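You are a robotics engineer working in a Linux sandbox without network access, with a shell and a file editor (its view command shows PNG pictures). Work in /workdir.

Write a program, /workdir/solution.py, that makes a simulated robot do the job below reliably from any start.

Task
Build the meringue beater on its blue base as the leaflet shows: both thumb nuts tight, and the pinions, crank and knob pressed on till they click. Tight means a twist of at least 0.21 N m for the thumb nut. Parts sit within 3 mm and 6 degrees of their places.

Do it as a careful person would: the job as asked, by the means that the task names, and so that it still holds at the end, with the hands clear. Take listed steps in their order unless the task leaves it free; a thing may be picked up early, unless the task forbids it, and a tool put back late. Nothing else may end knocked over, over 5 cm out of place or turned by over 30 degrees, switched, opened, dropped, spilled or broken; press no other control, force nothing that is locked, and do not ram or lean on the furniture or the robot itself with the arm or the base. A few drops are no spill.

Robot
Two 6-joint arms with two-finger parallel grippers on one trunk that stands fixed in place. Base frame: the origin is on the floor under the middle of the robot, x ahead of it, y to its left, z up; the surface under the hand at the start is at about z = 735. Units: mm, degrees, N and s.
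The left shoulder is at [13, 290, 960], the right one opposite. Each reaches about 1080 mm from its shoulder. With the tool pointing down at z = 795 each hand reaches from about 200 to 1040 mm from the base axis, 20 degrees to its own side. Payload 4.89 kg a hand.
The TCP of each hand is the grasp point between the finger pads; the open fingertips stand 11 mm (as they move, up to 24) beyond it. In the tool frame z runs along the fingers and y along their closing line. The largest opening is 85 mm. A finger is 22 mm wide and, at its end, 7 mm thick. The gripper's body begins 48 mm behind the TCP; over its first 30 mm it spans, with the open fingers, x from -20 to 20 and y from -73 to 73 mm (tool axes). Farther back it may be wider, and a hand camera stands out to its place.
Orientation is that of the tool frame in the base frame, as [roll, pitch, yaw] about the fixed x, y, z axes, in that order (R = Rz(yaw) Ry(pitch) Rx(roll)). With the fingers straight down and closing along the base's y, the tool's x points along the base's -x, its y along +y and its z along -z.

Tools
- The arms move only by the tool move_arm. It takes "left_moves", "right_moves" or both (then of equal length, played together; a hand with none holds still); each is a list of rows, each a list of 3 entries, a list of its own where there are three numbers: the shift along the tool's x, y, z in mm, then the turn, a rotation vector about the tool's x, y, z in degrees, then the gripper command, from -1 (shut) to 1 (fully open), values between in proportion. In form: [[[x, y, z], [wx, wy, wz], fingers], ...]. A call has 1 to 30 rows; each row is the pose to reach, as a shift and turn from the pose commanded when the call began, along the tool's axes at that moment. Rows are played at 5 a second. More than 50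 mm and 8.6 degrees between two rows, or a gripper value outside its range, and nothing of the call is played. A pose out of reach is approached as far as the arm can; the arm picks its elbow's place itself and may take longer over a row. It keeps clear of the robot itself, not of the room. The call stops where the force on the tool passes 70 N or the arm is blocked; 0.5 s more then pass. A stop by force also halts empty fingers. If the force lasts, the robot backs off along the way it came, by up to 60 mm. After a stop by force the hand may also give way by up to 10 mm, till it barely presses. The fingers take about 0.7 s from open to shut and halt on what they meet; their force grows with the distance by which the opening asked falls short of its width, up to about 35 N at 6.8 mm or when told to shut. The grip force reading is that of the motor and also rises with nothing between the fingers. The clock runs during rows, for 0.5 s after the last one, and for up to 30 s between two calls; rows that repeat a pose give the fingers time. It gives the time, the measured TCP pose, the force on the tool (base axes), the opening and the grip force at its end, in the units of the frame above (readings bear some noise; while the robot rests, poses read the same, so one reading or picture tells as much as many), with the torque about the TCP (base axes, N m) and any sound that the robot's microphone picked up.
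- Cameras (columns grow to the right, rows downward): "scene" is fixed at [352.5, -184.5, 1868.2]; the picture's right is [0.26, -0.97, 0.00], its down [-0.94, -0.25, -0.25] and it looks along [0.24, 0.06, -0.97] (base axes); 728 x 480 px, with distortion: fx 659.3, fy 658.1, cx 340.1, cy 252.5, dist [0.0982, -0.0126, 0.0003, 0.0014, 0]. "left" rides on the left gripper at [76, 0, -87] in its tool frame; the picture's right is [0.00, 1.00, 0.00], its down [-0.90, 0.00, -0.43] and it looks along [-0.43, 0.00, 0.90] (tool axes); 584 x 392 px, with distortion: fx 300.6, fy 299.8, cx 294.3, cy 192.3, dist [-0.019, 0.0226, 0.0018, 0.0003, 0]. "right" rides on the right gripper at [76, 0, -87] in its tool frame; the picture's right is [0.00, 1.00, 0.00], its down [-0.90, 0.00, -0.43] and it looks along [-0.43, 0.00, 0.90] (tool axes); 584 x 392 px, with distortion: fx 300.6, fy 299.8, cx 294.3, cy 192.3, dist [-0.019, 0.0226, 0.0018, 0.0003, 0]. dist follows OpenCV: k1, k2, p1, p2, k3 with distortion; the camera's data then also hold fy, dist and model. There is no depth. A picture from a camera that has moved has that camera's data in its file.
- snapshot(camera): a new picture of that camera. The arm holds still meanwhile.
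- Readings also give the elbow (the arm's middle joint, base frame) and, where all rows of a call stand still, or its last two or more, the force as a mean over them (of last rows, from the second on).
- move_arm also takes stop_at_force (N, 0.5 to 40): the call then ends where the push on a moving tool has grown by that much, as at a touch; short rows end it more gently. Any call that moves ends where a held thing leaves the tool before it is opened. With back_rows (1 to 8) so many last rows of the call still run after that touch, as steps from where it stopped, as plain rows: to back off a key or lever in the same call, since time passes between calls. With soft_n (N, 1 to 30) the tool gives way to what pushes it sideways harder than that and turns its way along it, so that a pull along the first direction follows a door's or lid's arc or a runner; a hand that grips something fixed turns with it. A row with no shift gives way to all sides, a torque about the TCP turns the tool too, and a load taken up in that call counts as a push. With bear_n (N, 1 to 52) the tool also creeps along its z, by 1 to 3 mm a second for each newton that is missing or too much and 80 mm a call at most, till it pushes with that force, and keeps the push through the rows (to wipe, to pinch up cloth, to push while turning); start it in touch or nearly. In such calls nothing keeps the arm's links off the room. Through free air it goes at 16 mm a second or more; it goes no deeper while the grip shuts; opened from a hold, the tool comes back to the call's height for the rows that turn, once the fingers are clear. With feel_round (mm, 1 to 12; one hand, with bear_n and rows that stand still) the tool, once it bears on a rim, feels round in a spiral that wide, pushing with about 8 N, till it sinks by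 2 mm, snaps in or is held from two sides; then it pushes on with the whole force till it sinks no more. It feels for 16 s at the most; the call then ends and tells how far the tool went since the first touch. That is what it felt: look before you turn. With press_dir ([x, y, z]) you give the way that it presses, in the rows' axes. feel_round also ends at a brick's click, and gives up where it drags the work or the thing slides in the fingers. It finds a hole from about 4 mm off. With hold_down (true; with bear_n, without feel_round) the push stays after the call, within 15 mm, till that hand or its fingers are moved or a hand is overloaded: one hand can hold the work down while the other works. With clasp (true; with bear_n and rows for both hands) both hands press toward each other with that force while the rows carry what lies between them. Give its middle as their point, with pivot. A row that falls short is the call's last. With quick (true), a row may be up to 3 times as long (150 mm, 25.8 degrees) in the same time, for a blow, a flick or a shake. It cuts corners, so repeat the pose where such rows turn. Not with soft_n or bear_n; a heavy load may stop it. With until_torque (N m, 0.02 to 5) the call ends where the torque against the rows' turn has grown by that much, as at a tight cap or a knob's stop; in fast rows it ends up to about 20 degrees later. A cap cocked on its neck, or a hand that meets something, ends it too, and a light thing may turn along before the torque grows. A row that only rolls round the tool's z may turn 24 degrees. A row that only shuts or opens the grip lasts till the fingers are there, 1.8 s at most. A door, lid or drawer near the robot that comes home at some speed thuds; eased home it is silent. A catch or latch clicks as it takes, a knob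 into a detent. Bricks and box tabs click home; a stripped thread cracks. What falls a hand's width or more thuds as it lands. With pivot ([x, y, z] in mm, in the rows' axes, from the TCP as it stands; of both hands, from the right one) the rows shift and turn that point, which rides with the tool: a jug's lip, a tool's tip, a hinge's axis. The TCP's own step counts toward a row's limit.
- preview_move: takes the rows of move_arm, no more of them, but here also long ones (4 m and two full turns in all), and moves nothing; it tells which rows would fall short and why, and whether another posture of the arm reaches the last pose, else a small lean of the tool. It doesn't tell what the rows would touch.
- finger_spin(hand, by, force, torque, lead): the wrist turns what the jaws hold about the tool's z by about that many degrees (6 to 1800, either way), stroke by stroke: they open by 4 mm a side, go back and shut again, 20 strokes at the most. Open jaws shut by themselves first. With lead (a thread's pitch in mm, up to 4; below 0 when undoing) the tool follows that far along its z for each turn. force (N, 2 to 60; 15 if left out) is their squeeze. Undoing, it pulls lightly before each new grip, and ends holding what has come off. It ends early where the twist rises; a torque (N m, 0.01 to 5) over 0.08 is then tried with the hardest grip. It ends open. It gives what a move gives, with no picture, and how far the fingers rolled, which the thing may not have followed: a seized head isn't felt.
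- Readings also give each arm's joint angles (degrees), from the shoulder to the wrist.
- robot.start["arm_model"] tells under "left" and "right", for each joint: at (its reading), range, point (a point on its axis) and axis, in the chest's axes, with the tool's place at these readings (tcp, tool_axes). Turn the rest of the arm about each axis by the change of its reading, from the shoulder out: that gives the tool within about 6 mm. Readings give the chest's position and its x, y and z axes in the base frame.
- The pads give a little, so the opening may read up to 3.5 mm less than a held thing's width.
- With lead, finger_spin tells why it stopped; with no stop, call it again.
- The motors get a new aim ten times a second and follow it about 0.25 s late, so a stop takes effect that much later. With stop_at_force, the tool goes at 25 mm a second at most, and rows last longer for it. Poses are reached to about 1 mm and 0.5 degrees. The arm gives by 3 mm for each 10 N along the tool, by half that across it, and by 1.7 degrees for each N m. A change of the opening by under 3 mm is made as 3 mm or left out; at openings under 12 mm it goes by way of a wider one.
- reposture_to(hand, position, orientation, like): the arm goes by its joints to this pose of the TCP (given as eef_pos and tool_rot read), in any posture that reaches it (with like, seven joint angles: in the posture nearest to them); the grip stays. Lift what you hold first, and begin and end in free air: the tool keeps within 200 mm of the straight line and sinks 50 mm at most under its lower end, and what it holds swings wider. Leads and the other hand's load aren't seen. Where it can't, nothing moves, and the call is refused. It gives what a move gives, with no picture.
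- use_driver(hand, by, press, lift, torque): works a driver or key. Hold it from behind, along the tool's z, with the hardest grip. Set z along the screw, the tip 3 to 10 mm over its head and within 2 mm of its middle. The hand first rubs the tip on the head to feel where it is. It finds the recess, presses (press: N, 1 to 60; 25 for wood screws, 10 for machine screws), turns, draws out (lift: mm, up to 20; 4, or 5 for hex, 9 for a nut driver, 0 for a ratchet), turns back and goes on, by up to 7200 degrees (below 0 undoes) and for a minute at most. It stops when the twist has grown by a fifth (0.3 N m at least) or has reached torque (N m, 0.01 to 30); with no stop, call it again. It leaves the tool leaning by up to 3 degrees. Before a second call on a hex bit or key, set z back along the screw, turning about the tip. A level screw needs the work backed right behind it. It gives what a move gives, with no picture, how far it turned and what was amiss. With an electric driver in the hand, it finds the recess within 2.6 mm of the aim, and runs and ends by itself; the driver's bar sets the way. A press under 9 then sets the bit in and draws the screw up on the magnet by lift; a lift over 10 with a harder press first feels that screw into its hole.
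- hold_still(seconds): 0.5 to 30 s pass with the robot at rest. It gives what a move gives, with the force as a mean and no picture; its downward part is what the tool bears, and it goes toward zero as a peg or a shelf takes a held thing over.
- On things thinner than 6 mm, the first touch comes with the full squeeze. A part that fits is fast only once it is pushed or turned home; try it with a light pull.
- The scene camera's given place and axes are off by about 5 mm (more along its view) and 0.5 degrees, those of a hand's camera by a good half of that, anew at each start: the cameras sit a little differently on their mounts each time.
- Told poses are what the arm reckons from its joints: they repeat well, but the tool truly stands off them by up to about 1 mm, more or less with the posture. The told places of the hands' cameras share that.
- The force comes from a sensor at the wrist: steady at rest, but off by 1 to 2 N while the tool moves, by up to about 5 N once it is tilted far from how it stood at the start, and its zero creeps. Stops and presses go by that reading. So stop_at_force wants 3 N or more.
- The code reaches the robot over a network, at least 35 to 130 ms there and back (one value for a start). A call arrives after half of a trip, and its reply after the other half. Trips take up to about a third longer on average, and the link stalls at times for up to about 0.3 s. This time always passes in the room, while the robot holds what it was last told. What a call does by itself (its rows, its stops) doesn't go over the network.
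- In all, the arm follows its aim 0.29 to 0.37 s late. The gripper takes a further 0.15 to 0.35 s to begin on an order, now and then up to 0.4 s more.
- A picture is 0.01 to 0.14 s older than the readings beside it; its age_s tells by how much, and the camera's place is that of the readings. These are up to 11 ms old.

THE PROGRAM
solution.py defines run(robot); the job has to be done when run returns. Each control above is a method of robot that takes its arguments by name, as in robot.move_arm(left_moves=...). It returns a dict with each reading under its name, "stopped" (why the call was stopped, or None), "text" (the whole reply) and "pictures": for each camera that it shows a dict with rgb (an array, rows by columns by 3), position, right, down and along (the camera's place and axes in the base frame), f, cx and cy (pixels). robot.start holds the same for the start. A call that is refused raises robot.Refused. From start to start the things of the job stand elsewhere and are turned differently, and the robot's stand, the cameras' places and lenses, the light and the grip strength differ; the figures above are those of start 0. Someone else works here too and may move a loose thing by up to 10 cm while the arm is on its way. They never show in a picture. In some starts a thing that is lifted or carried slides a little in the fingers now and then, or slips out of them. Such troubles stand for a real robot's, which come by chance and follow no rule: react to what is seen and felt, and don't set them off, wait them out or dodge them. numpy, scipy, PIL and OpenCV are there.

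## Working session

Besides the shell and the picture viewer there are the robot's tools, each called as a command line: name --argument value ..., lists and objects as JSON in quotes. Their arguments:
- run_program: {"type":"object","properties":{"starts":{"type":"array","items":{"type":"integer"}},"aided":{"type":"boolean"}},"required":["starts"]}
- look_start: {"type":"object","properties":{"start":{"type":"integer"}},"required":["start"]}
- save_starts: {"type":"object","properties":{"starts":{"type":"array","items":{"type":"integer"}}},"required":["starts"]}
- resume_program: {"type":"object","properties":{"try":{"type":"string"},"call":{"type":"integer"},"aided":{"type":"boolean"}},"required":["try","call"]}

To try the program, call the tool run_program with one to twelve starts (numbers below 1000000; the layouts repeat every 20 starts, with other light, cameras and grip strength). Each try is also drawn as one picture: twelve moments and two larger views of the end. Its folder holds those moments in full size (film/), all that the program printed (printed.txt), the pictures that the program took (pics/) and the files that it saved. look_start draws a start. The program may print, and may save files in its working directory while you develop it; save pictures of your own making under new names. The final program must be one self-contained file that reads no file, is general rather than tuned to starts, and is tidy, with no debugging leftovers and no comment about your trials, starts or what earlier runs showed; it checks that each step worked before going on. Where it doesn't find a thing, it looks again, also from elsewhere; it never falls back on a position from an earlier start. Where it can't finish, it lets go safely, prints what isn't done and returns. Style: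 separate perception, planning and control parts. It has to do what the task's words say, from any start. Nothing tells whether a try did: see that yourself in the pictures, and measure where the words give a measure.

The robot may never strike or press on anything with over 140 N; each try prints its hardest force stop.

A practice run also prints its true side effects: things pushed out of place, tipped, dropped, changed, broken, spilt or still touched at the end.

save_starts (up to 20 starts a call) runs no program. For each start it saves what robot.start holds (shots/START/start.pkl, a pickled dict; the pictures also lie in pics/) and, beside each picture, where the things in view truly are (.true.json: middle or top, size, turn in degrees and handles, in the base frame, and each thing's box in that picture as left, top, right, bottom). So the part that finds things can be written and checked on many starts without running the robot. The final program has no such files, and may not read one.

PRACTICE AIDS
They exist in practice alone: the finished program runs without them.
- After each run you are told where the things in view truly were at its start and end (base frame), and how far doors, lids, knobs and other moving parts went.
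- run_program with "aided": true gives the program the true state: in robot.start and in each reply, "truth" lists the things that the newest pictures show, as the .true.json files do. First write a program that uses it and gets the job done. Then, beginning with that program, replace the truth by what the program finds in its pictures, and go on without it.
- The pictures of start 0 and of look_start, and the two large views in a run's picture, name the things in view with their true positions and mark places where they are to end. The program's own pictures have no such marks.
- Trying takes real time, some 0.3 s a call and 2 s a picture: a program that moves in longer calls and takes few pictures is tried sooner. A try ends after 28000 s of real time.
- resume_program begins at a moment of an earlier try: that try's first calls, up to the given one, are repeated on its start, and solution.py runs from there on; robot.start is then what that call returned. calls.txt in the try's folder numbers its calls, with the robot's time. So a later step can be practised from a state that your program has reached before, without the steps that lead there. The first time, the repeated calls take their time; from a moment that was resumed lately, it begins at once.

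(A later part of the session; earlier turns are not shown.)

View /workdir/tmp/a.png

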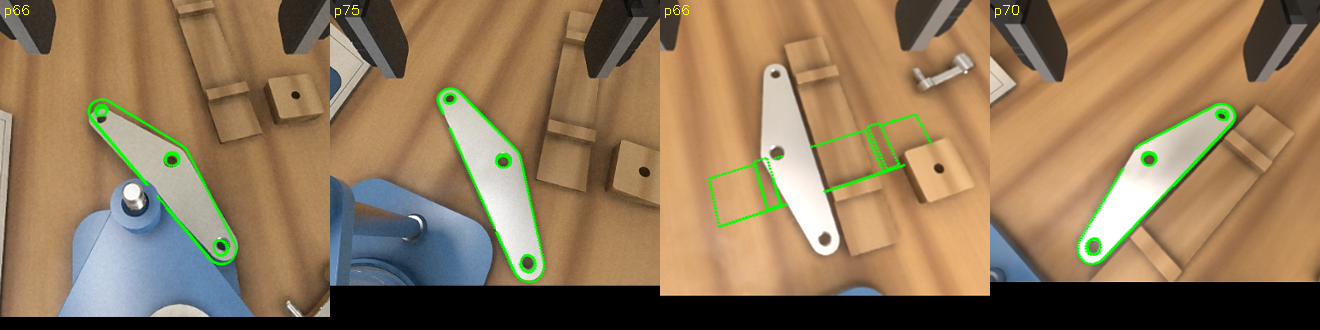

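```bash
cd /workdir && ls -l --time-style=full-iso runs/019*/p000.pkl runs/019*/log.txt | awk '{print $7,$9}' | cut -c1-8,19- | paste - - ; for f in runs/01[4-9]*/log.txt; do grep -B4 -A2 "TROUBLE the .* slipped" $f | grep -E "took|let go|HEARD" | cut -c1-150 | sed "s|^|$(echo $f | cut -d/ -f2) |"; done
```

```text
01:40:58 runs/019_start104/log.txt	01:10:22 runs/019_start104/p000.pkl
02:07:15 runs/019_start105/log.txt	01:10:40 runs/019_start105/p000.pkl
01:55:51 runs/019_start106/log.txt	01:10:22 runs/019_start106/p000.pkl
01:55:58 runs/019_start107/log.txt	01:10:21 runs/019_start107/p000.pkl
01:54:52 runs/019_start109/log.txt	01:10:39 runs/019_start109/p000.pkl
02:00:08 runs/019_start110/log.txt	01:10:21 runs/019_start110/p000.pkl
01:36:19 runs/019_start112/log.txt	01:10:39 runs/019_start112/p000.pkl
02:04:48 runs/019_start114/log.txt	01:10:39 runs/019_start114/p000.pkl
014_start11  820.0    HEARD thud
014_start11  820.0   let go r [ 860.  -127.1  925.2] w0.0 F[-0.5 -1.1  2.7] load [ 870.5 -128.2  161. ] h-55.8 t0.2
017_start8  541.4   took seal lean 0 l [921.6 108.1 762.1] w9.4 F[-0.4  0.6 -0.2] load [872.6 110.2  -0.3] h-2.5 t0.1
017_start8  545.7   let go l [886.9 115.2 966.3] w0.0 F[ 0.7 -0.2 -0.1] load [838.3 117.4 204.1] h-2.7 t0.2
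017_start8 1531.2   took crank lean 70 r [ 531.9 -422.6  764. ] w20.2 F[2.2 0.1 2.4] load [ 526.4 -395.1   10.7] h8.5 t90.1
017_start8 1535.7    HEARD thud, thud
017_start8 1535.7   let go r [ 557.9 -371.9  973.5] w0.0 F[1.3 0.  1.1] load [ 548.9 -351.5  213.7] h30.7 t75.0
017_start8 1635.8   took crank lean 0 r [563.5   1.3 761.8] w20.2 F[0.4 0.6 1. ] load [563.8   0.9   0. ] h-94.3 t0.1
017_start8 1640.2    HEARD thud
017_start8 1640.2   let go r [618.   -8.3 996.2] w0.0 F[0.8 1.  0.9] load [617.8  -8.7 234.5] h-94.1 t0.4
018_start2 1076.9   took crank lean 70 r [608.1 -27.3 764.3] w19.6 F[0.5 0.1 0.7] load [619.7 -52.7  11. ] h-158.0 t90.0
018_start2 1081.3   let go r [600.2 -64.5 848.8] w0.0 F[-0.6  0.8  0.8] load [605.1 -88.8  91.4] h171.0 t78.3
018_start2 1141.4   took crank lean 70 r [554.4  46.9 763.1] w19.9 F[-1.2  1.1  1.8] load [581.5  54.3  10.3] h-77.1 t90.1
018_start2 1145.0   let go r [555.3  47.2 899.5] w0.0 F[-1.3  1.5  0.3] load [582.5  54.  146.8] h-77.4 t90.5
018_start8  611.1   took pinion lean 0 r [ 929.  -198.6  763.1] w21.2 F[0.6 0.4 1.3] load [ 928.8 -198.4    1.5] h8.2 t0.0
018_start8  613.1   let go r [ 929.8 -198.6  782.9] w0.0 F[0.3 0.  0.8] load [ 929.7 -198.6   21.3] h8.3 t0.2
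019_start104  523.9   took bridge lean 0 r [ 615.  -298.1  770.4] w47.5 F[ 0.1 -0.7  0.5] load [ 603.6 -299.6   15.9] h-83.9 t0.1
019_start104  528.7    HEARD thud
019_start104  528.7   let go r [ 688.9 -143.   992. ] w0.0 F[-0.5 -0.6  0.1] load [ 677.2 -143.8  237.6] h-88.3 t0.4
019_start105  299.5   took whisk lean 0 r [709.9 171.  885.4] w8.1 F[0.3 0.  0.2] load [710.1 170.5   1.3] h-3.4 t0.0
019_start105  303.4    HEARD thud, thud
019_start105  303.4   let go r [ 670.5  143.6 1091.6] w0.0 F[-0.1  0.3 -0.2] load [671.1 143.9 207.5] h-3.5 t0.3
019_start112  515.3   took bridge lean 0 r [ 614.5 -289.   770.1] w47.5 F[-0.6 -0.3  0.5] load [ 603.2 -289.    16. ] h-92.7 t0.0
019_start112  519.3   let go r [ 629.5 -264.9  990.4] w11.5 F[-0.5 -0.3  0.1] load [ 617.8 -265.   236.4] h-92.2 t0.4
```

```bash
cd /workdir && cat src/35_survey.py
```

```text
# ----------------------------------------------------------------------------
# Perception, part 2: finding the bench and the things on it
# ----------------------------------------------------------------------------

CELL = 2.0
WHOLE_AREA = np.array([(200.0, -760.0), (1300.0, 760.0)])


def ramp(values, low, high):
    return np.clip((values - low) / (high - low), 0, 1)


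def colour_layers(picture, wood):
    """How much each pixel has of each colour, judged against the log colour of the bench's wood."""
    red, green, blue = np.moveaxis(np.log(picture.image + 6) - wood, 2, 0)
    cool, fresh = blue - red - 0.16 * ramp(green, 0.25, 0.6), green - red     # sunlit wood looks paler
    blueness = ramp(cool, 0.55, 0.8)
    return {'blue': blueness, 'red': ramp(-fresh, 0.17, 0.3), 'yellow': ramp(fresh - 0.45 * cool, 0.07, 0.15),
            'grey': ramp(cool, 0.2, 0.38) * (1 - blueness), 'foreign': ramp(cool, 0.15, 0.3),
            'glass': picture.ridges / (picture.ridges + 10), 'wood': green, 'rough': green}


def wood_colour(picture):
    """The log colour of the bench in a picture: the median of its warmer pixels."""
    pixels = np.log(picture.image[::3, ::3][picture.unmasked[::3, ::3] > 0] + 6)
    cool, fresh = pixels[:, 2] - pixels[:, 0], pixels[:, 1] - pixels[:, 0]
    warm = (cool < -0.33) & (fresh > -0.45) & (np.abs(fresh - 0.42 * cool) < 0.1)
    return np.median(pixels[warm], axis=0) if warm.sum() > 300 else np.median(pixels, axis=0) + (0.2, 0, -0.3)


def cover(picture, points):
    """The pixels within the convex outline of points, with a narrow margin."""
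    local = (points - picture.eye) @ picture.camera[:3, :3]
    local, data = local[local[:, 2] > 20], picture.data
    mask = np.zeros((picture.height, picture.width), np.uint8)
    if len(local) > 2:
        pixels = local[:, :2] / local[:, 2:] * (data['f'], data['fy']) + (data['cx'], data['cy'])
        outline = cv2.convexHull(np.round(pixels).astype(np.int32))
        cv2.polylines(cv2.fillConvexPoly(mask, outline, 1), [outline], True, 1, 3)
    return mask > 0


class Overview:
    """Pictures laid together on level planes over an area of the bench. Rows run along y."""

    def __init__(self, pictures, low, high):
        self.pictures, self.corner = pictures, np.array(low, float)
        self.blocks = np.ceil((high - self.corner) / (4 * CELL)).astype(int)
        self.layers = [colour_layers(picture, wood_colour(picture)) for picture in pictures]
        self.heights = [np.where(picture.unmasked > 0, -100, 1000).astype(np.float32) for picture in pictures]

    def point(self, row, column):
        return self.corner + CELL * (np.array([column, row]) + 0.5)

    def confine(self, bench):
        """Leaves out the pixels that show what lies beyond the bench."""
        x, y = np.meshgrid(*np.linspace(bench.low + 15, bench.high - 15, 60).T)
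        for picture, heights in zip(self.pictures, self.heights):
            heights[~cover(picture, np.c_[x.ravel(), y.ravel(), np.full(x.size, BENCH_Z)])] = 1000

    def hide(self, body):
        """Notes how high a known body stands at the pixels that show it."""
        for (picture, heights), lump in product(zip(self.pictures, self.heights), body.kind.shape.lumps):
            if body.kind is not JAR:
                points = apply(body.pose, lump)
                pixels = cover(picture, points)
                heights[pixels] = np.maximum(heights[pixels], points[:, 2].max() - BENCH_Z)

    def plane(self, colour, level):
        """The mean of a colour over the pictures at a height, and where any picture shows that plane."""
        x, y = np.meshgrid(*(self.corner[i] + 4 * CELL * (np.arange(self.blocks[i]) + 0.5) for i in (0, 1)))
        points = np.dstack([x, y, np.full_like(x, BENCH_Z + level)])
        tallest = 200 if level > 60 else 0      # high planes pass in front of most known bodies
        total, weights = 0.0, 1e-6
        for picture, layers, heights in zip(self.pictures, self.layers, self.heights):
            sight = picture.eye - points
            worth = (400 / norm(sight)) ** 2 * unit(sight)[..., 2].clip(0, 1) ** 2
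            worth *= sight @ picture.camera[:3, 2] < 0
            pixels, worth = (cv2.resize(grid.astype(np.float32), None, fx=4, fy=4)
                             for grid in (picture.project(points), worth))
            free = picture.contains(pixels) & (picture.sample(heights, pixels, cv2.INTER_NEAREST) < tallest)
            values = picture.sample(layers[colour], pixels)
            if colour == 'wood':
                values = off_grain(values)
            elif colour == 'rough':
                values, free = against_grain(values), cv2.erode(free.astype(np.uint8), np.ones((5, 3), np.uint8))
            total, weights = total + worth * free * values, weights + worth * free
        return (total / weights).astype(np.float32), weights > 0.02


def off_grain(brightness):
    """How far the brightness departs from that of the wood's grain, which runs down the columns."""
    coarse = cv2.resize(brightness, None, fx=1, fy=0.25, interpolation=cv2.INTER_AREA)
    grain = cv2.resize(median_filter(coarse, size=(15, 1)), brightness.shape[::-1])
    return np.clip((brightness - grain) / 0.2, -1, 1)


def against_grain(brightness):
    """How much the brightness changes along the wood's grain."""
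    return ramp(np.abs(cv2.Sobel(brightness, cv2.CV_32F, 0, 1)) / (8 * CELL), 0.004, 0.02)


@dataclass
class Bench:
    """The corners of the bench's top. Walls may stand at its sides and its back."""
    low: np.ndarray
    high: np.ndarray

    def to_edge(self, points):
        return np.minimum(points[..., :2] - self.low, self.high - points[..., :2]).min(-1)

    def to_walls(self, points):
        return np.minimum(points[..., 1] - self.low[1], (self.high - points[..., :2]).min(-1)) + 8


def find_bench(overview):
    foreign, seen = overview.plane('foreign', 0)
    wood = seen & (foreign < 0.5)
    limits = []
    for axis in (0, 1):
        kept = wood.sum(axis) >= 0.2 * seen.sum(axis)
        runs, _ = label(kept)
        inside = np.flatnonzero(runs == np.bincount(runs, wood.sum(axis) * kept).argmax())
        limits.append(inside[[0, -1]])
    return Bench(*(overview.point(row, column) for column, row in zip(*limits)))


@lru_cache(maxsize=None)
def stencil(kind, rest):
    """Weights that add up the colour on a resting thing and take off the colour round it."""
    halo = 9.0 if kind.colour == 'rough' else 0.0
    reach = norm(apply(rest.pose, kind.shape.skin)[:, :2]).max() + halo + 12
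    span = np.arange(-int(reach / CELL), int(reach / CELL) + 1) * CELL
    x, y = np.meshgrid(span, span)
    body = Body(kind, rest.pose)
    gap = np.min([body.distance(np.c_[x.ravel(), y.ravel(), np.full(x.size, rest.level + dz)], 1.0)
                  for dz in np.linspace(-2, rest.depth, 3 + int(rest.depth / 4))], 0)
    apart = cv2.distanceTransform((gap >= 0.4).reshape(x.shape).astype(np.uint8), cv2.DIST_L2, 5) * CELL
    inside, around = apart <= halo / 2, (apart > halo + 2.5) & (apart < halo + 9)
    return (inside / inside.sum() - around / around.sum()).astype(np.float32)


def candidates(overview, kind, rest, count):
    """Poses at which the colours suggest a thing that rests in the given way, with their scores."""
    plane, _ = overview.plane(kind.colour, rest.level)
    weights = stencil(kind, rest)
    middle = (len(weights) - 1) / 2
    step = np.clip(np.degrees(3.5 / middle), 4, 20)
    turns = np.arange(0, rest.period, step) if rest.period > 60 else [0]
    best, angle = np.full((2, *plane.shape), -1, np.float32), np.zeros((2, *plane.shape))
    for degrees in turns:
        turned = cv2.warpAffine(weights, cv2.getRotationMatrix2D((middle, middle), -degrees, 1), weights.shape)
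        score, half = cv2.filter2D(plane, -1, turned, borderType=cv2.BORDER_REPLICATE), int(degrees >= 180)
        angle[half][score > best[half]] = degrees
        best[half] = np.maximum(best[half], score)
    found, apart = [], max(9, int(middle / 2.5))
    for _ in range(count):
        half, row, column = np.unravel_index(best.argmax(), best.shape)
        T = shift(*overview.point(row, column), BENCH_Z) @ turn(z=angle[half, row, column]) @ rest.pose
        found.append((float(best.max()), T))
        best[half, max(row - apart, 0):row + apart + 1, max(column - apart, 0):column + apart + 1] = -1
    return found


def nearest_pictures(pictures, body, others, count=3):
    """The pictures that show most of a body."""
    skin = apply(body.pose, body.kind.shape.skin[::len(body.kind.shape.skin) // 40 + 1])
    worth = np.array([picture.visible(skin, others).mean() / norm(picture.eye - body.middle) for picture in pictures])
    return [pictures[i] for i in np.argsort(-worth)[:count] if worth[i] > 0.25 * worth.max()]


def resting_freedom(kind, T):
    """How far a thing that rests on the bench may be off a pose. A lying whisk may be propped up."""
    return np.array([4, 4, 1, 3, 3, 6] if kind is WHISK and tilt(T) > 20 else [4, 4, 0.15, 0.1, 0.1, 6])


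def settle(kind, T, pictures, others, radius=6.0, turns=(0,), spins=(0,)):
    """The pose near T at which a thing on the bench best fits the pictures, and its support."""
    fits = []
    for guess in search(kind, T, pictures, others, radius, turns, spins, keep=2):
        fitted = fit([Body(kind, guess)], pictures, resting_freedom(kind, T), others) @ guess
        fits.append((support(kind, fitted, pictures, others), fitted))
    return max(fits, key=lambda result: result[0])


def overlaps(body, others):
    """Whether a body would lie in another one, or under the leaning leaflet."""
    for other in others:
        if other.kind is LEAFLET and other.distance(body.middle + np.outer(np.arange(0, 270, 10), UP)).min() < 14:
            return True
        for a, b in ((body, other), (other, body)):
            if (b.distance(apply(a.pose, a.kind.shape.skin), 0) < 0.5).mean() > 0.12:
                return True
    return False


def doubts(kind, rest):
    """How far off its colours may place a resting thing: a radius, level turns, and spins about its axis."""
    if kind.colour == 'rough':
        return 10, np.arange(0, rest.period or 1, 20), (0,)
    if rest.period <= 60:
        return 6, np.arange(0, rest.period or 1, 4), (0,)
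    if kind is GEAR:
        return 8, np.arange(-40, 41, 8), np.arange(0, 60, 4)
    span = np.degrees(16 / (len(stencil(kind, rest)) * CELL))
    return 6, np.linspace(-span, span, 5), (0,)


def detect(overview, kind, others):
    """Scores and poses of things of this kind that the pictures may show, the best first."""
    rough = [(score, T, rest) for rest in kind.rests for score, T in candidates(overview, kind, rest, 6)]
    rough = sorted((item for item in rough if not overlaps(Body(kind, item[1]), others)), key=lambda item: -item[0])
    found = []
    for score, T, rest in rough[:8]:
        pictures = nearest_pictures(overview.pictures, Body(kind, T), others)
        if not pictures or score < 0.5 * rough[0][0] and sum(total > kind.sure for total, _ in found) >= kind.count:
            continue
        backing, T = settle(kind, T, pictures, others, *doubts(kind, rest))
        found.append((score + backing, T))
    return sorted(found, key=lambda item: -item[0])


def front_evidence(base, pictures, others):
    """Above zero where the white FRONT label shows on the base's -y side, below zero on the other."""
    x, y = (grid.ravel() for grid in np.meshgrid(np.arange(-36, 36.1, 1.5), np.arange(58, 62.6, 1.5)))
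    evidence = 0.0
    for side in (-1, 1):
        points, contrasts = apply(base.pose, np.c_[x, side * y, np.full(len(x), 15.0)]), []
        for picture in pictures:
            seen = picture.visible(points, [base] + others)
            red = np.log(picture.sample(picture.image, picture.project(points)[None])[0, :, 0] + 6)
            text, plain = red[seen & (np.abs(x) < 14)], red[seen & (np.abs(x) > 21)]
            if min(len(text), len(plain)) > 30:
                contrasts.append(text.mean() - np.median(plain))
        evidence -= side * (np.median(contrasts) - 0.12 if contrasts else 0)
    return evidence
```

```bash
cd /workdir && sed -n 75,233p src/30_vision.py
```

```text
    @cached_property
    def directions(self):
        """At each pixel, the doubled direction of an edge there, as a vector of length below one."""
        gx, gy = (cv2.Sobel(self.image, cv2.CV_32F, *order) / 8 for order in ((1, 0), (0, 1)))
        xx, yy, xy = (cv2.GaussianBlur((a * b).sum(2), (0, 0), 0.7) for a, b in ((gx, gx), (gy, gy), (gx, gy)))
        return np.dstack([xx - yy, 2 * xy]) / (xx + yy + 30)[..., None]

    def normals(self, points, tangents):
        pixels = self.project(points)
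        along = unit(self.project(points + 0.1 * tangents) - pixels)
        return pixels, along[:, ::-1] * (1, -1)

    def find_edges(self, pixels, normals, reach, ridge=False):
        """How far along each normal the best edge lies, and a weight for it."""
        offsets = np.arange(-reach - 1, reach + 1.01, 0.25)
        line = pixels[:, None] + normals[:, None] * offsets[:, None]
        side = normals[:, None, ::-1] * (0.7, -0.7)
        layer = self.ridges if ridge else self.image
        profile = sum(self.sample(layer, line + k * side, cv2.INTER_CUBIC) for k in (-1, 0, 1)) / 3
        strength = profile[:, 2:-2] if ridge else norm(profile[:, 4:] - profile[:, :-4])
        offsets = offsets[3:-3]
        before, here, after = strength[:, :-2], strength[:, 1:-1], strength[:, 2:]
        merit = np.where((here >= before) & (here > after), np.minimum(here, 25 + here / 4), 0)
        merit = merit * np.exp(-(offsets / reach) ** 2)
        rows, best = np.arange(len(pixels)), merit.argmax(1)
        a, b, c = before[rows, best], here[rows, best], after[rows, best]
        offset = offsets[best] + 0.125 * (a - c) / np.minimum(a - 2 * b + c, -1e-6)
        return np.clip(offset, -reach, reach), (merit[rows, best] > 4) * np.minimum(b / 20, 1)


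def outline_in(picture, kind, T, others=(), limit=600):
    """Those edge points of a thing at T that the picture shows, and their directions, in its own frame."""
    points, tangents = kind.shape.edges(apply(inverse(T), picture.eye))
    keep = np.unique(np.linspace(0, len(points) - 1, min(len(points), limit)).astype(int))
    points, tangents = points[keep], tangents[keep]
    seen = picture.visible(apply(T, points), [Body(kind, T)] + list(others))
    return points[seen], tangents[seen]


def edge_rows(picture, points, tangents, centre, reach, ridge=False):
    """Least-squares rows: how a shift and a turn about `centre` would move points onto their edges."""
    pixels, normals = picture.normals(points, tangents)
    offset, weight = picture.find_edges(pixels, normals, reach, ridge)
    slope = np.stack([((picture.project(points + 0.05 * axis) - pixels) * normals).sum(1) / 0.05
                      for axis in np.eye(3)], 1)
    return np.c_[slope, np.radians(np.cross(points - centre, slope))], offset, weight


def robust_step(rows, offset, weight, reach, stiffness, pull):
    """The step that best meets the edges, outliers aside, against a prior that pulls back."""
    step = np.zeros(6)
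    for width in (reach, reach / 2, reach / 3):
        w = weight / (1 + ((offset - rows @ step) / width) ** 2) ** 2 / 0.7 ** 2
        step = np.linalg.solve(rows.T @ (rows * w[:, None]) + stiffness, rows.T @ (w * offset) + stiffness @ pull)
    return step


def fit(bodies, pictures, freedom, others=(), reaches=(4, 3, 2, 1.5, 1.5), axes=np.eye(3), centre=None):
    """The motion that best lays the bodies, as one rigid group, on the pictures' edges.

    freedom: how far they may be off, as three shifts and three turns along `axes`."""
    frame = np.kron(np.eye(2), axes)
    stiffness = frame @ np.diag(1 / np.maximum(freedom, 1e-3) ** 2) @ frame.T
    centre = bodies[0].middle if centre is None else centre
    motion, outlines = pose(), []
    for index, reach in enumerate(reaches):
        if index % 2 == 0:
            moved = [Body(b.kind, motion @ b.pose) for b in bodies]
            outlines = [(picture, body, *outline_in(picture, body.kind, now.pose,
                                                    [b for b in moved if b is not now] + list(others)))
                        for picture in pictures for body, now in zip(bodies, moved)]
        here = apply(motion, centre)
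        found = [edge_rows(picture, apply(motion @ body.pose, points), tangents @ (motion @ body.pose)[:3, :3].T,
                           here, reach, body.kind is JAR)
                 for picture, body, points, tangents in outlines if len(points)]
        if not found:
            break
        pull = -np.r_[here - centre, rotation_vector(motion)]
        step = robust_step(*(np.concatenate(column) for column in zip(*found)), reach, stiffness, pull)
        motion = shift(*step[:3]) @ about(here, turn(*step[3:])) @ motion
    return motion


def agreement(directions, normals):
    """How well each row of sampled edge directions agrees with the expected normals."""
    nx, ny = normals.T
    return (directions[..., 0] * (nx * nx - ny * ny) + directions[..., 1] * 2 * nx * ny).mean(1)


def edge_scores(picture, kind, T, others=(), shifts=np.zeros((1, 3)), blur=0.0, limit=600):
    """How well the picture's edges bear out the thing at each shift from T, and from how many points."""
    points, tangents = outline_in(picture, kind, T, others, limit)
    if len(points) < 8:
        return np.zeros(len(shifts)), 0
    points = apply(T, points)
    pixels, normals = picture.normals(points, tangents @ T[:3, :3].T)
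    slopes = np.stack([picture.project(points + axis) - pixels for axis in np.eye(3)])
    pixels = pixels + np.tensordot(shifts, slopes, 1)
    layer = picture.ridges if kind is JAR else picture.directions
    values = picture.sample(cv2.GaussianBlur(layer, (0, 0), blur) if blur else layer, pixels)
    if kind is JAR:
        return (values / (values + 10)).mean(1), len(points)
    return agreement(values, normals), len(points)


def support(kind, T, pictures, others=()):
    """How well the pictures bear out the thing at T: about 0 where it is not, up to 1."""
    found = [edge_scores(picture, kind, T, others) for picture in pictures]
    return sum(score[0] * count for score, count in found) / (sum(count for _, count in found) + 10)


def search(kind, T, pictures, others, radius, turns=(0,), spins=(0,), step=1.5, keep=1):
    """The best poses, by the pictures' edges, among level shifts and turns of T and spins about its own axis."""
    grid = np.arange(-int(radius / step), int(radius / step) + 1) * step
    shifts = np.array([(x, y, 0) for x in grid for y in grid if np.hypot(x, y) <= radius + 1e-6])
    results = []
    for angle, spin in product(turns, spins):
        turned = about(apply(T, kind.shape.middle), turn(z=angle)) @ T @ turn(z=spin)
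        found = [edge_scores(picture, kind, turned, others, shifts, 0.8, 260) for picture in pictures]
        scores = sum(score * count for score, count in found) / (sum(count for _, count in found) + 10)
        results.append((scores.max(), shift(*shifts[scores.argmax()]) @ turned))
    return [T for _, T in sorted(results, key=lambda result: -result[0])[:keep]]


def pad_edges():
    """Points and directions of the edges of the fully open finger pads, in the tool frame."""
    segments = [((11, 43.96, -24), (11, 43.96, 6)), ((11, 49.04, -24), (11, 49.04, 0)),
                ((-11, 42.56, -22), (-11, 42.56, 5)), ((-6, 42.56, 10.93), (6, 42.56, 10.93)),
                ((11, 44.6, 7.28), (11, 48.4, 7.28)), ((11, 44.6, -26.59), (11, 48.4, -26.59))]
    points, tangents = [], []
    for segment, count in zip(segments, (16, 14, 16, 10, 8, 8)):
        for side in (1, -1):
            a, b = np.array(segment) * (1, side, 1)
            points.append(np.linspace(a, b, count))
            tangents.append(np.tile(unit(b - a), (count, 1)))
    return np.vstack(points), np.vstack(tangents)


def find_mount(shots):
    """The camera's true pose on its hand, from how the open finger pads show in its pictures,
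    and the share of the pads' edges that bear it out."""
    data = dict(shots[0], rgb=np.mean([shot['rgb'] for shot in shots], axis=0))
    picture = Picture(data, pose(), NOMINAL_MOUNT, FULL_OPENING)
    points, tangents = pad_edges()
    offsets = np.array(list(product(np.arange(-10, 10.1, 0.8), repeat=3)))
    scores = agreement(picture.sample(cv2.GaussianBlur(picture.directions, (0, 0), 1.5),
                                      picture.project(points - offsets[:, None])), picture.normals(points, tangents)[1])
    stiffness = np.diag(1 / np.array([4, 4, 4, 0.3, 0.3, 0.3]) ** 2)
    results = []
    for offset in offsets[np.argsort(-scores)[:60:5]]:
        picture.camera = shift(*offset) @ NOMINAL_MOUNT
        for reach in (5, 4, 3, 2, 1.5, 1.5, 1.5):
            rows, miss, weight = edge_rows(picture, points, tangents, picture.eye, reach)
            pull = np.r_[picture.eye - NOMINAL_MOUNT[:3, 3], rotation_vector(picture.camera @ inverse(NOMINAL_MOUNT))]
            step = robust_step(rows, miss, 4 * weight, reach, stiffness, pull)
            picture.camera = shift(*-step[:3]) @ about(picture.eye, turn(*-step[3:])) @ picture.camera
        results.append((picture.camera, float((weight * (np.abs(miss) < 0.4)).mean())))
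    return max(results, key=lambda result: result[1])
```

```bash
cd /workdir && cat src/40_planning.py
```

```text
# ----------------------------------------------------------------------------
# Planning, part 1: what an arm reaches and what it would touch
# ----------------------------------------------------------------------------

ROW_SHIFT, ROW_TURN = 46.0, 8.0
FAR = 60.0                  # gaps wider than this all count the same
TRAVEL_HEIGHT = 235.0       # long ways pass this far above the bench
BACK_OFF = 60.0             # the hand waits this far back along its fingers
STRAIGHT = 20.0             # and covers so much of that way exactly along them
TRUNK = np.array([130.0, 330.0, 905.0])     # how far the robot's body reaches ahead, aside and up


class Arm:
    """An arm's kinematics. Its six coordinates are the azimuth of its plane, the wrist's radius and
    height in that plane, the tool's elevation in the plane and sway out of it, and the tool's roll."""

    UPPER_ARM, FOREARM, OFFSET, WRIST, HAND, STRETCH = 425.0, 392.0, 134.0, 100.0, 242.0, 811.0
    RADII = np.r_[np.full(7, 62.0), 52, 52, 52, 54, 56, 60, 70]

    def __init__(self, side):
        self.side = side
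        self.root = np.array([60.0, 420.0 * side, 960.0])

    @staticmethod
    def axes(azimuth, elevation):
        """Outward along the plane, across it, and along the middle link of the wrist."""
        out = np.stack([np.cos(azimuth), np.sin(azimuth), np.zeros_like(azimuth)], -1)
        return out, np.cross(UP, out), np.cos(elevation)[:, None] * out + np.sin(elevation)[:, None] * UP

    def coordinates(self, tools):
        x, z = tools[:, :3, 0], tools[:, :3, 2]
        d = tools[:, :3, 3] - self.HAND * z - self.root
        azimuth = np.arctan2(d[:, 1], d[:, 0]) + np.arcsin(self.side * self.OFFSET / np.maximum(norm(d[:, :2]), 135))
        elevation = np.arctan2(z[:, 0] * np.cos(azimuth) + z[:, 1] * np.sin(azimuth), -z[:, 2])
        out, across, link = self.axes(azimuth, elevation)
        wrist = d - self.WRIST * link
        sway = np.arcsin(np.clip((z * across).sum(1), -1, 1))
        roll = np.arctan2((x * np.cross(z, link)).sum(1), -(x * link).sum(1))
        return np.c_[np.degrees(azimuth), (wrist * out).sum(1), wrist[:, 2], np.degrees([elevation, sway, roll]).T]

    def tools(self, q):
        out, across, link = self.axes(np.radians(q[:, 0]), np.radians(q[:, 3]))
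        sway, roll = np.radians(q[:, 4:5]), np.radians(q[:, 5:6])
        z = np.cos(sway) * np.cross(across, link) + np.sin(sway) * across
        x = np.sin(roll) * np.cross(z, link) - np.cos(roll) * link
        tools = np.tile(np.eye(4), (len(q), 1, 1))
        tools[:, :3, :3] = np.stack([x, np.cross(z, x), z], -1)
        tools[:, :3, 3] = (self.root + q[:, 1:2] * out + q[:, 2:3] * UP - self.side * self.OFFSET * across
                           + self.WRIST * link + self.HAND * z)
        return tools

    def reaches(self, q, leeway=0.0):
        """Which postures are within the arm's limits. Those on the way may use some of the margin."""
        stretch = np.hypot(q[:, 1], q[:, 2])
        angles = np.c_[-self.side * q[:, 0] - 55, -56 - q[:, 3], q[:, 3] - 85, np.abs(q[:, 4:]) - (58, 168)]
        return ((stretch <= self.STRETCH + 1.5 + leeway) & (stretch > 240 - 3 * leeway) & (q[:, 1] > 60 - 3 * leeway)
                & (angles < leeway).all(1))

    def effort(self, q):
        """How awkward postures are."""
        stretch = np.hypot(q[:, 1], q[:, 2])
        return (np.maximum(stretch - 760, 0) / 40 + stretch / 1000 + (q[:, 5] / 150) ** 4
                + np.maximum(-q[:, 3], 0) / 40 + np.abs(q[:, 4]) / 60)

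    def balls(self, q):
        """The middles of balls, of sizes RADII, that cover the wrist and the forearm."""
        out, across, link = self.axes(np.radians(q[:, 0]), np.radians(q[:, 3]))
        stretch = np.hypot(q[:, 1], q[:, 2])
        cosine = (self.UPPER_ARM ** 2 + stretch ** 2 - self.FOREARM ** 2) / (2 * self.UPPER_ARM * stretch)
        rise = (np.arctan2(q[:, 2], q[:, 1]) + np.arccos(np.clip(cosine, -1, 1)))[:, None]
        elbow = self.root + self.UPPER_ARM * (np.cos(rise) * out + np.sin(rise) * UP)
        first = self.root + q[:, 1:2] * out + q[:, 2:3] * UP
        second = first - self.side * self.OFFSET * across
        third = second + self.WRIST * link
        links = [(third, second, 2), (second, first, 4), (first, elbow, 7)]
        return np.concatenate([np.linspace(*ends, axis=1, endpoint=False) for ends in links] + [elbow[:, None]], 1)

    def drawn_in(self, q):
        """The postures with the wrist drawn in as far as the arm's length demands."""
        radius = np.minimum(q[:, 1], np.sqrt(np.maximum(self.STRETCH ** 2 - q[:, 2] ** 2, 0)))
        return np.c_[q[:, 0], radius, q[:, 2:]]

    def nearest(self, tools):
        """The tool pose, or poses, drawn in likewise."""
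        return self.tools(self.drawn_in(self.coordinates(tools.reshape(-1, 4, 4)))).reshape(tools.shape)

    def backed_off(self, tools):
        return self.nearest(tools @ shift(z=-BACK_OFF))


@lru_cache(maxsize=None)
def hand_balls(opening):
    """Balls (x, y, z, radius) in the tool frame that cover the gripper and its camera."""
    y, tip = opening / 2, fingertip(opening)
    finger = [(x, y + t, tip - back, 0) for x in np.linspace(-PAD_WIDTH / 2, PAD_WIDTH / 2, 5)
              for t in (0, PAD_THICKNESS) for back in (0, 6, 14, 24, PAD_LENGTH)]
    finger += [(0, y + 6.5, tip - back, 7.5) for back in (13, 21, 29)]
    finger += [(0, y + 17, tip - 47, 18), (0, y / 2 + 30, -60, 25), (0, 45, -84, 31), (0, 15, -70, 27)]
    body = [(0, 0, -108, 45), (0, 0, -150, 48), (0, 0, -195, 50), (82, 0, -100, 30), (50, 0, -112, 23),
            (-42, 0, -102, 31)]
    return np.vstack([finger, np.array(finger) * (1, -1, 1, 1), body])


def load_balls(kind, held):
    """The same for a thing that is held."""
    skin = kind.shape.skin[::len(kind.shape.skin) // 260 + 1]
    return np.c_[apply(held, skin), np.zeros(len(skin))]


def spread(tools, balls):
    return np.einsum('pij,nj->pni', tools[:, :3, :3], balls[:, :3]) + tools[:, None, :3, 3]


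def gaps_to(bodies, points, radii):
    """For each row of balls, the least gap between them and the bodies."""
    flat, sizes = points.reshape(-1, 3), np.tile(radii, len(points))
    least = np.full(len(flat), FAR)
    for body in bodies:
        corners = apply(body.pose, body.kind.shape.corners)
        outside = np.maximum(corners.min(0) - flat, flat - corners.max(0)).max(1)
        near = np.flatnonzero(outside - sizes < least)
        if len(near):
            least[near] = np.minimum(least[near], body.distance(flat[near]) - sizes[near])
    return least.reshape(len(points), -1).min(1)


def gaps(scene, arm, tools, opening, ignore=(), leeway=0.0):
    """At each tool pose, the arm's gap to things, walls and trunk, and to the bench; -FAR out of reach."""
    q = arm.coordinates(tools)
    ok = arm.reaches(q, leeway)
    things, bench = np.full(len(q), -FAR), np.full(len(q), -FAR)
    if ok.any():
        balls = hand_balls(round(opening))
        points = np.concatenate([spread(tools[ok], balls), arm.balls(q[ok])], 1)
        radii = np.r_[balls[:, 3], arm.RADII]
        to_trunk = norm(np.maximum(np.where((0, 1, 0), np.abs(points), points) - TRUNK, 0))
        things[ok] = np.minimum(gaps_to([b for b in scene.bodies if b not in ignore], points, radii),
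                                (np.minimum(scene.bench.to_walls(points), to_trunk) - radii).min(1))
        bench[ok] = (points[..., 2] - radii).min(1) - scene.floor
    return things, bench


def distrust(scene, tools):
    """A cost for tool poses that are like those at which something has just gone wrong."""
    costs = np.zeros(len(tools))
    for T in scene.shunned:
        costs += 5 * ((np.abs(tools - T)[:, :3, :3].max((1, 2)) < 0.35) & (norm((tools - T)[:, :3, 3]) < 130))
    return costs


def load_gaps(scene, tools, load, held):
    """At each tool pose, a held body's gap to the other things and the bench."""
    points = spread(tools, load_balls(load.kind, held))
    others = [body for body in scene.bodies if body is not load]
    return np.minimum(gaps_to(others, points, np.zeros(points.shape[1])), points[..., 2].min(1) - BENCH_Z)


def route(scene, arm, start, goal, opening, load=None, held=None):
    """Rows that lead from one tool pose to another, slowly where they pass close to something."""
    ends = np.array([start, goal])
    q_ends = arm.coordinates(ends)
    balls = np.vstack([hand_balls(round(opening))] + ([load_balls(load.kind, held)] if load else []))
    lowest = (spread(ends, balls)[..., 2] - balls[:, 3]).min(1) - BENCH_Z
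    long_way = norm((goal - start)[:2, 3]) > 160
    best = None
    for top in (TRAVEL_HEIGHT, 280, 330) + ((190, 140) if long_way else (0, lowest.max(), lowest.max() + 50, 190)):
        high = q_ends + np.outer(np.maximum(top - lowest, 0), [0, 0, 1, 0, 0, 0])
        corners = [q_ends[0], high[0], high[1], q_ends[1]]
        q = np.vstack([np.linspace(a, b, int(np.abs((b - a) / (0.7, 8, 8, 2, 2, 4)).max()) + 2)
                       for a, b in zip(corners, corners[1:])])
        tools = arm.tools(arm.drawn_in(q))
        free = np.minimum(*gaps(scene, arm, tools, opening, [load], leeway=5))
        if load:
            free = np.minimum(free, load_gaps(scene, tools, load, held))
        leaving = norm(tools[:, :3, 3] - start[:3, 3]) < 25
        if free[-1] <= 0 or (free < np.where(leaving, min(free[0] - 1, 3), min(free[-1] - 1, 3))).any():
            continue
        steps = np.linalg.inv(tools[:-1]) @ tools[1:]
        room = np.minimum(minimum_filter1d(free, 5), 12 + norm(tools[:, :3, 3] - goal[:3, 3]))
        stride = np.clip(6 + 0.9 * room[1:], 6, ROW_SHIFT)
        spans = np.maximum(norm(steps[:, :3, 3]) / stride,
                           np.degrees(Rotation.from_matrix(steps[:, :3, :3]).magnitude()) / ROW_TURN)
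        clock = np.r_[0, np.cumsum(spans + 1e-6)]
        cost = clock[-1] + 2 * spans[free[1:] < 15].sum() + 100 * (long_way and top < TRAVEL_HEIGHT)
        if best is None or cost < best[0]:
            best = cost, clock, tools
    if best is None:
        return None
    _, clock, tools = best
    at = np.interp(np.linspace(0, clock[-1], int(clock[-1]) + 2)[1:-1], clock, np.arange(len(clock)))
    return [blend(tools[int(i)], tools[int(i) + 1], i % 1) for i in at] + [goal]


def viewpoints(scene, arm, point, distance, marks=None, ignore=()):
    """Tool poses, the best first, from which the open hand's camera sees a point and the marks round it."""
    azimuth = np.degrees(np.arctan2(*(point - arm.root)[1::-1]))
    sight = (turn(y=10) @ NOMINAL_MOUNT)[:3, 2]
    options = [(lean, farther, turn(z=azimuth) @ turn(y=-lean) @ turn(z=roll) @ turn(y=180))
               for lean in (0, 15, 30) for farther in (1, 1.3, 1.7) for roll in range(-150, 151, 30)]
    tools = np.array([shift(*point) @ T @ shift(*(-sight * distance * farther - NOMINAL_MOUNT[:3, 3]))
                      for _, farther, T in options])
    free = np.minimum(*gaps(scene, arm, tools, FULL_OPENING))
    costs = (np.array([lean / 20 + 4 * (farther - 1) for lean, farther, _ in options])
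             + arm.effort(arm.coordinates(tools)) + np.maximum(30 - free, 0) / 8 + distrust(scene, tools))
    chosen = [i for i in np.argsort(costs) if free[i] > 12][:24]
    marks = point[None] if marks is None else marks
    others = [body for body in scene.bodies if body not in ignore]
    for i in chosen:
        costs[i] += 12 * (1 - in_sight((tools[i] @ NOMINAL_MOUNT)[:3, 3], marks, others).mean())
    return [(costs[i], tools[i]) for i in sorted(chosen, key=lambda i: costs[i])]
```

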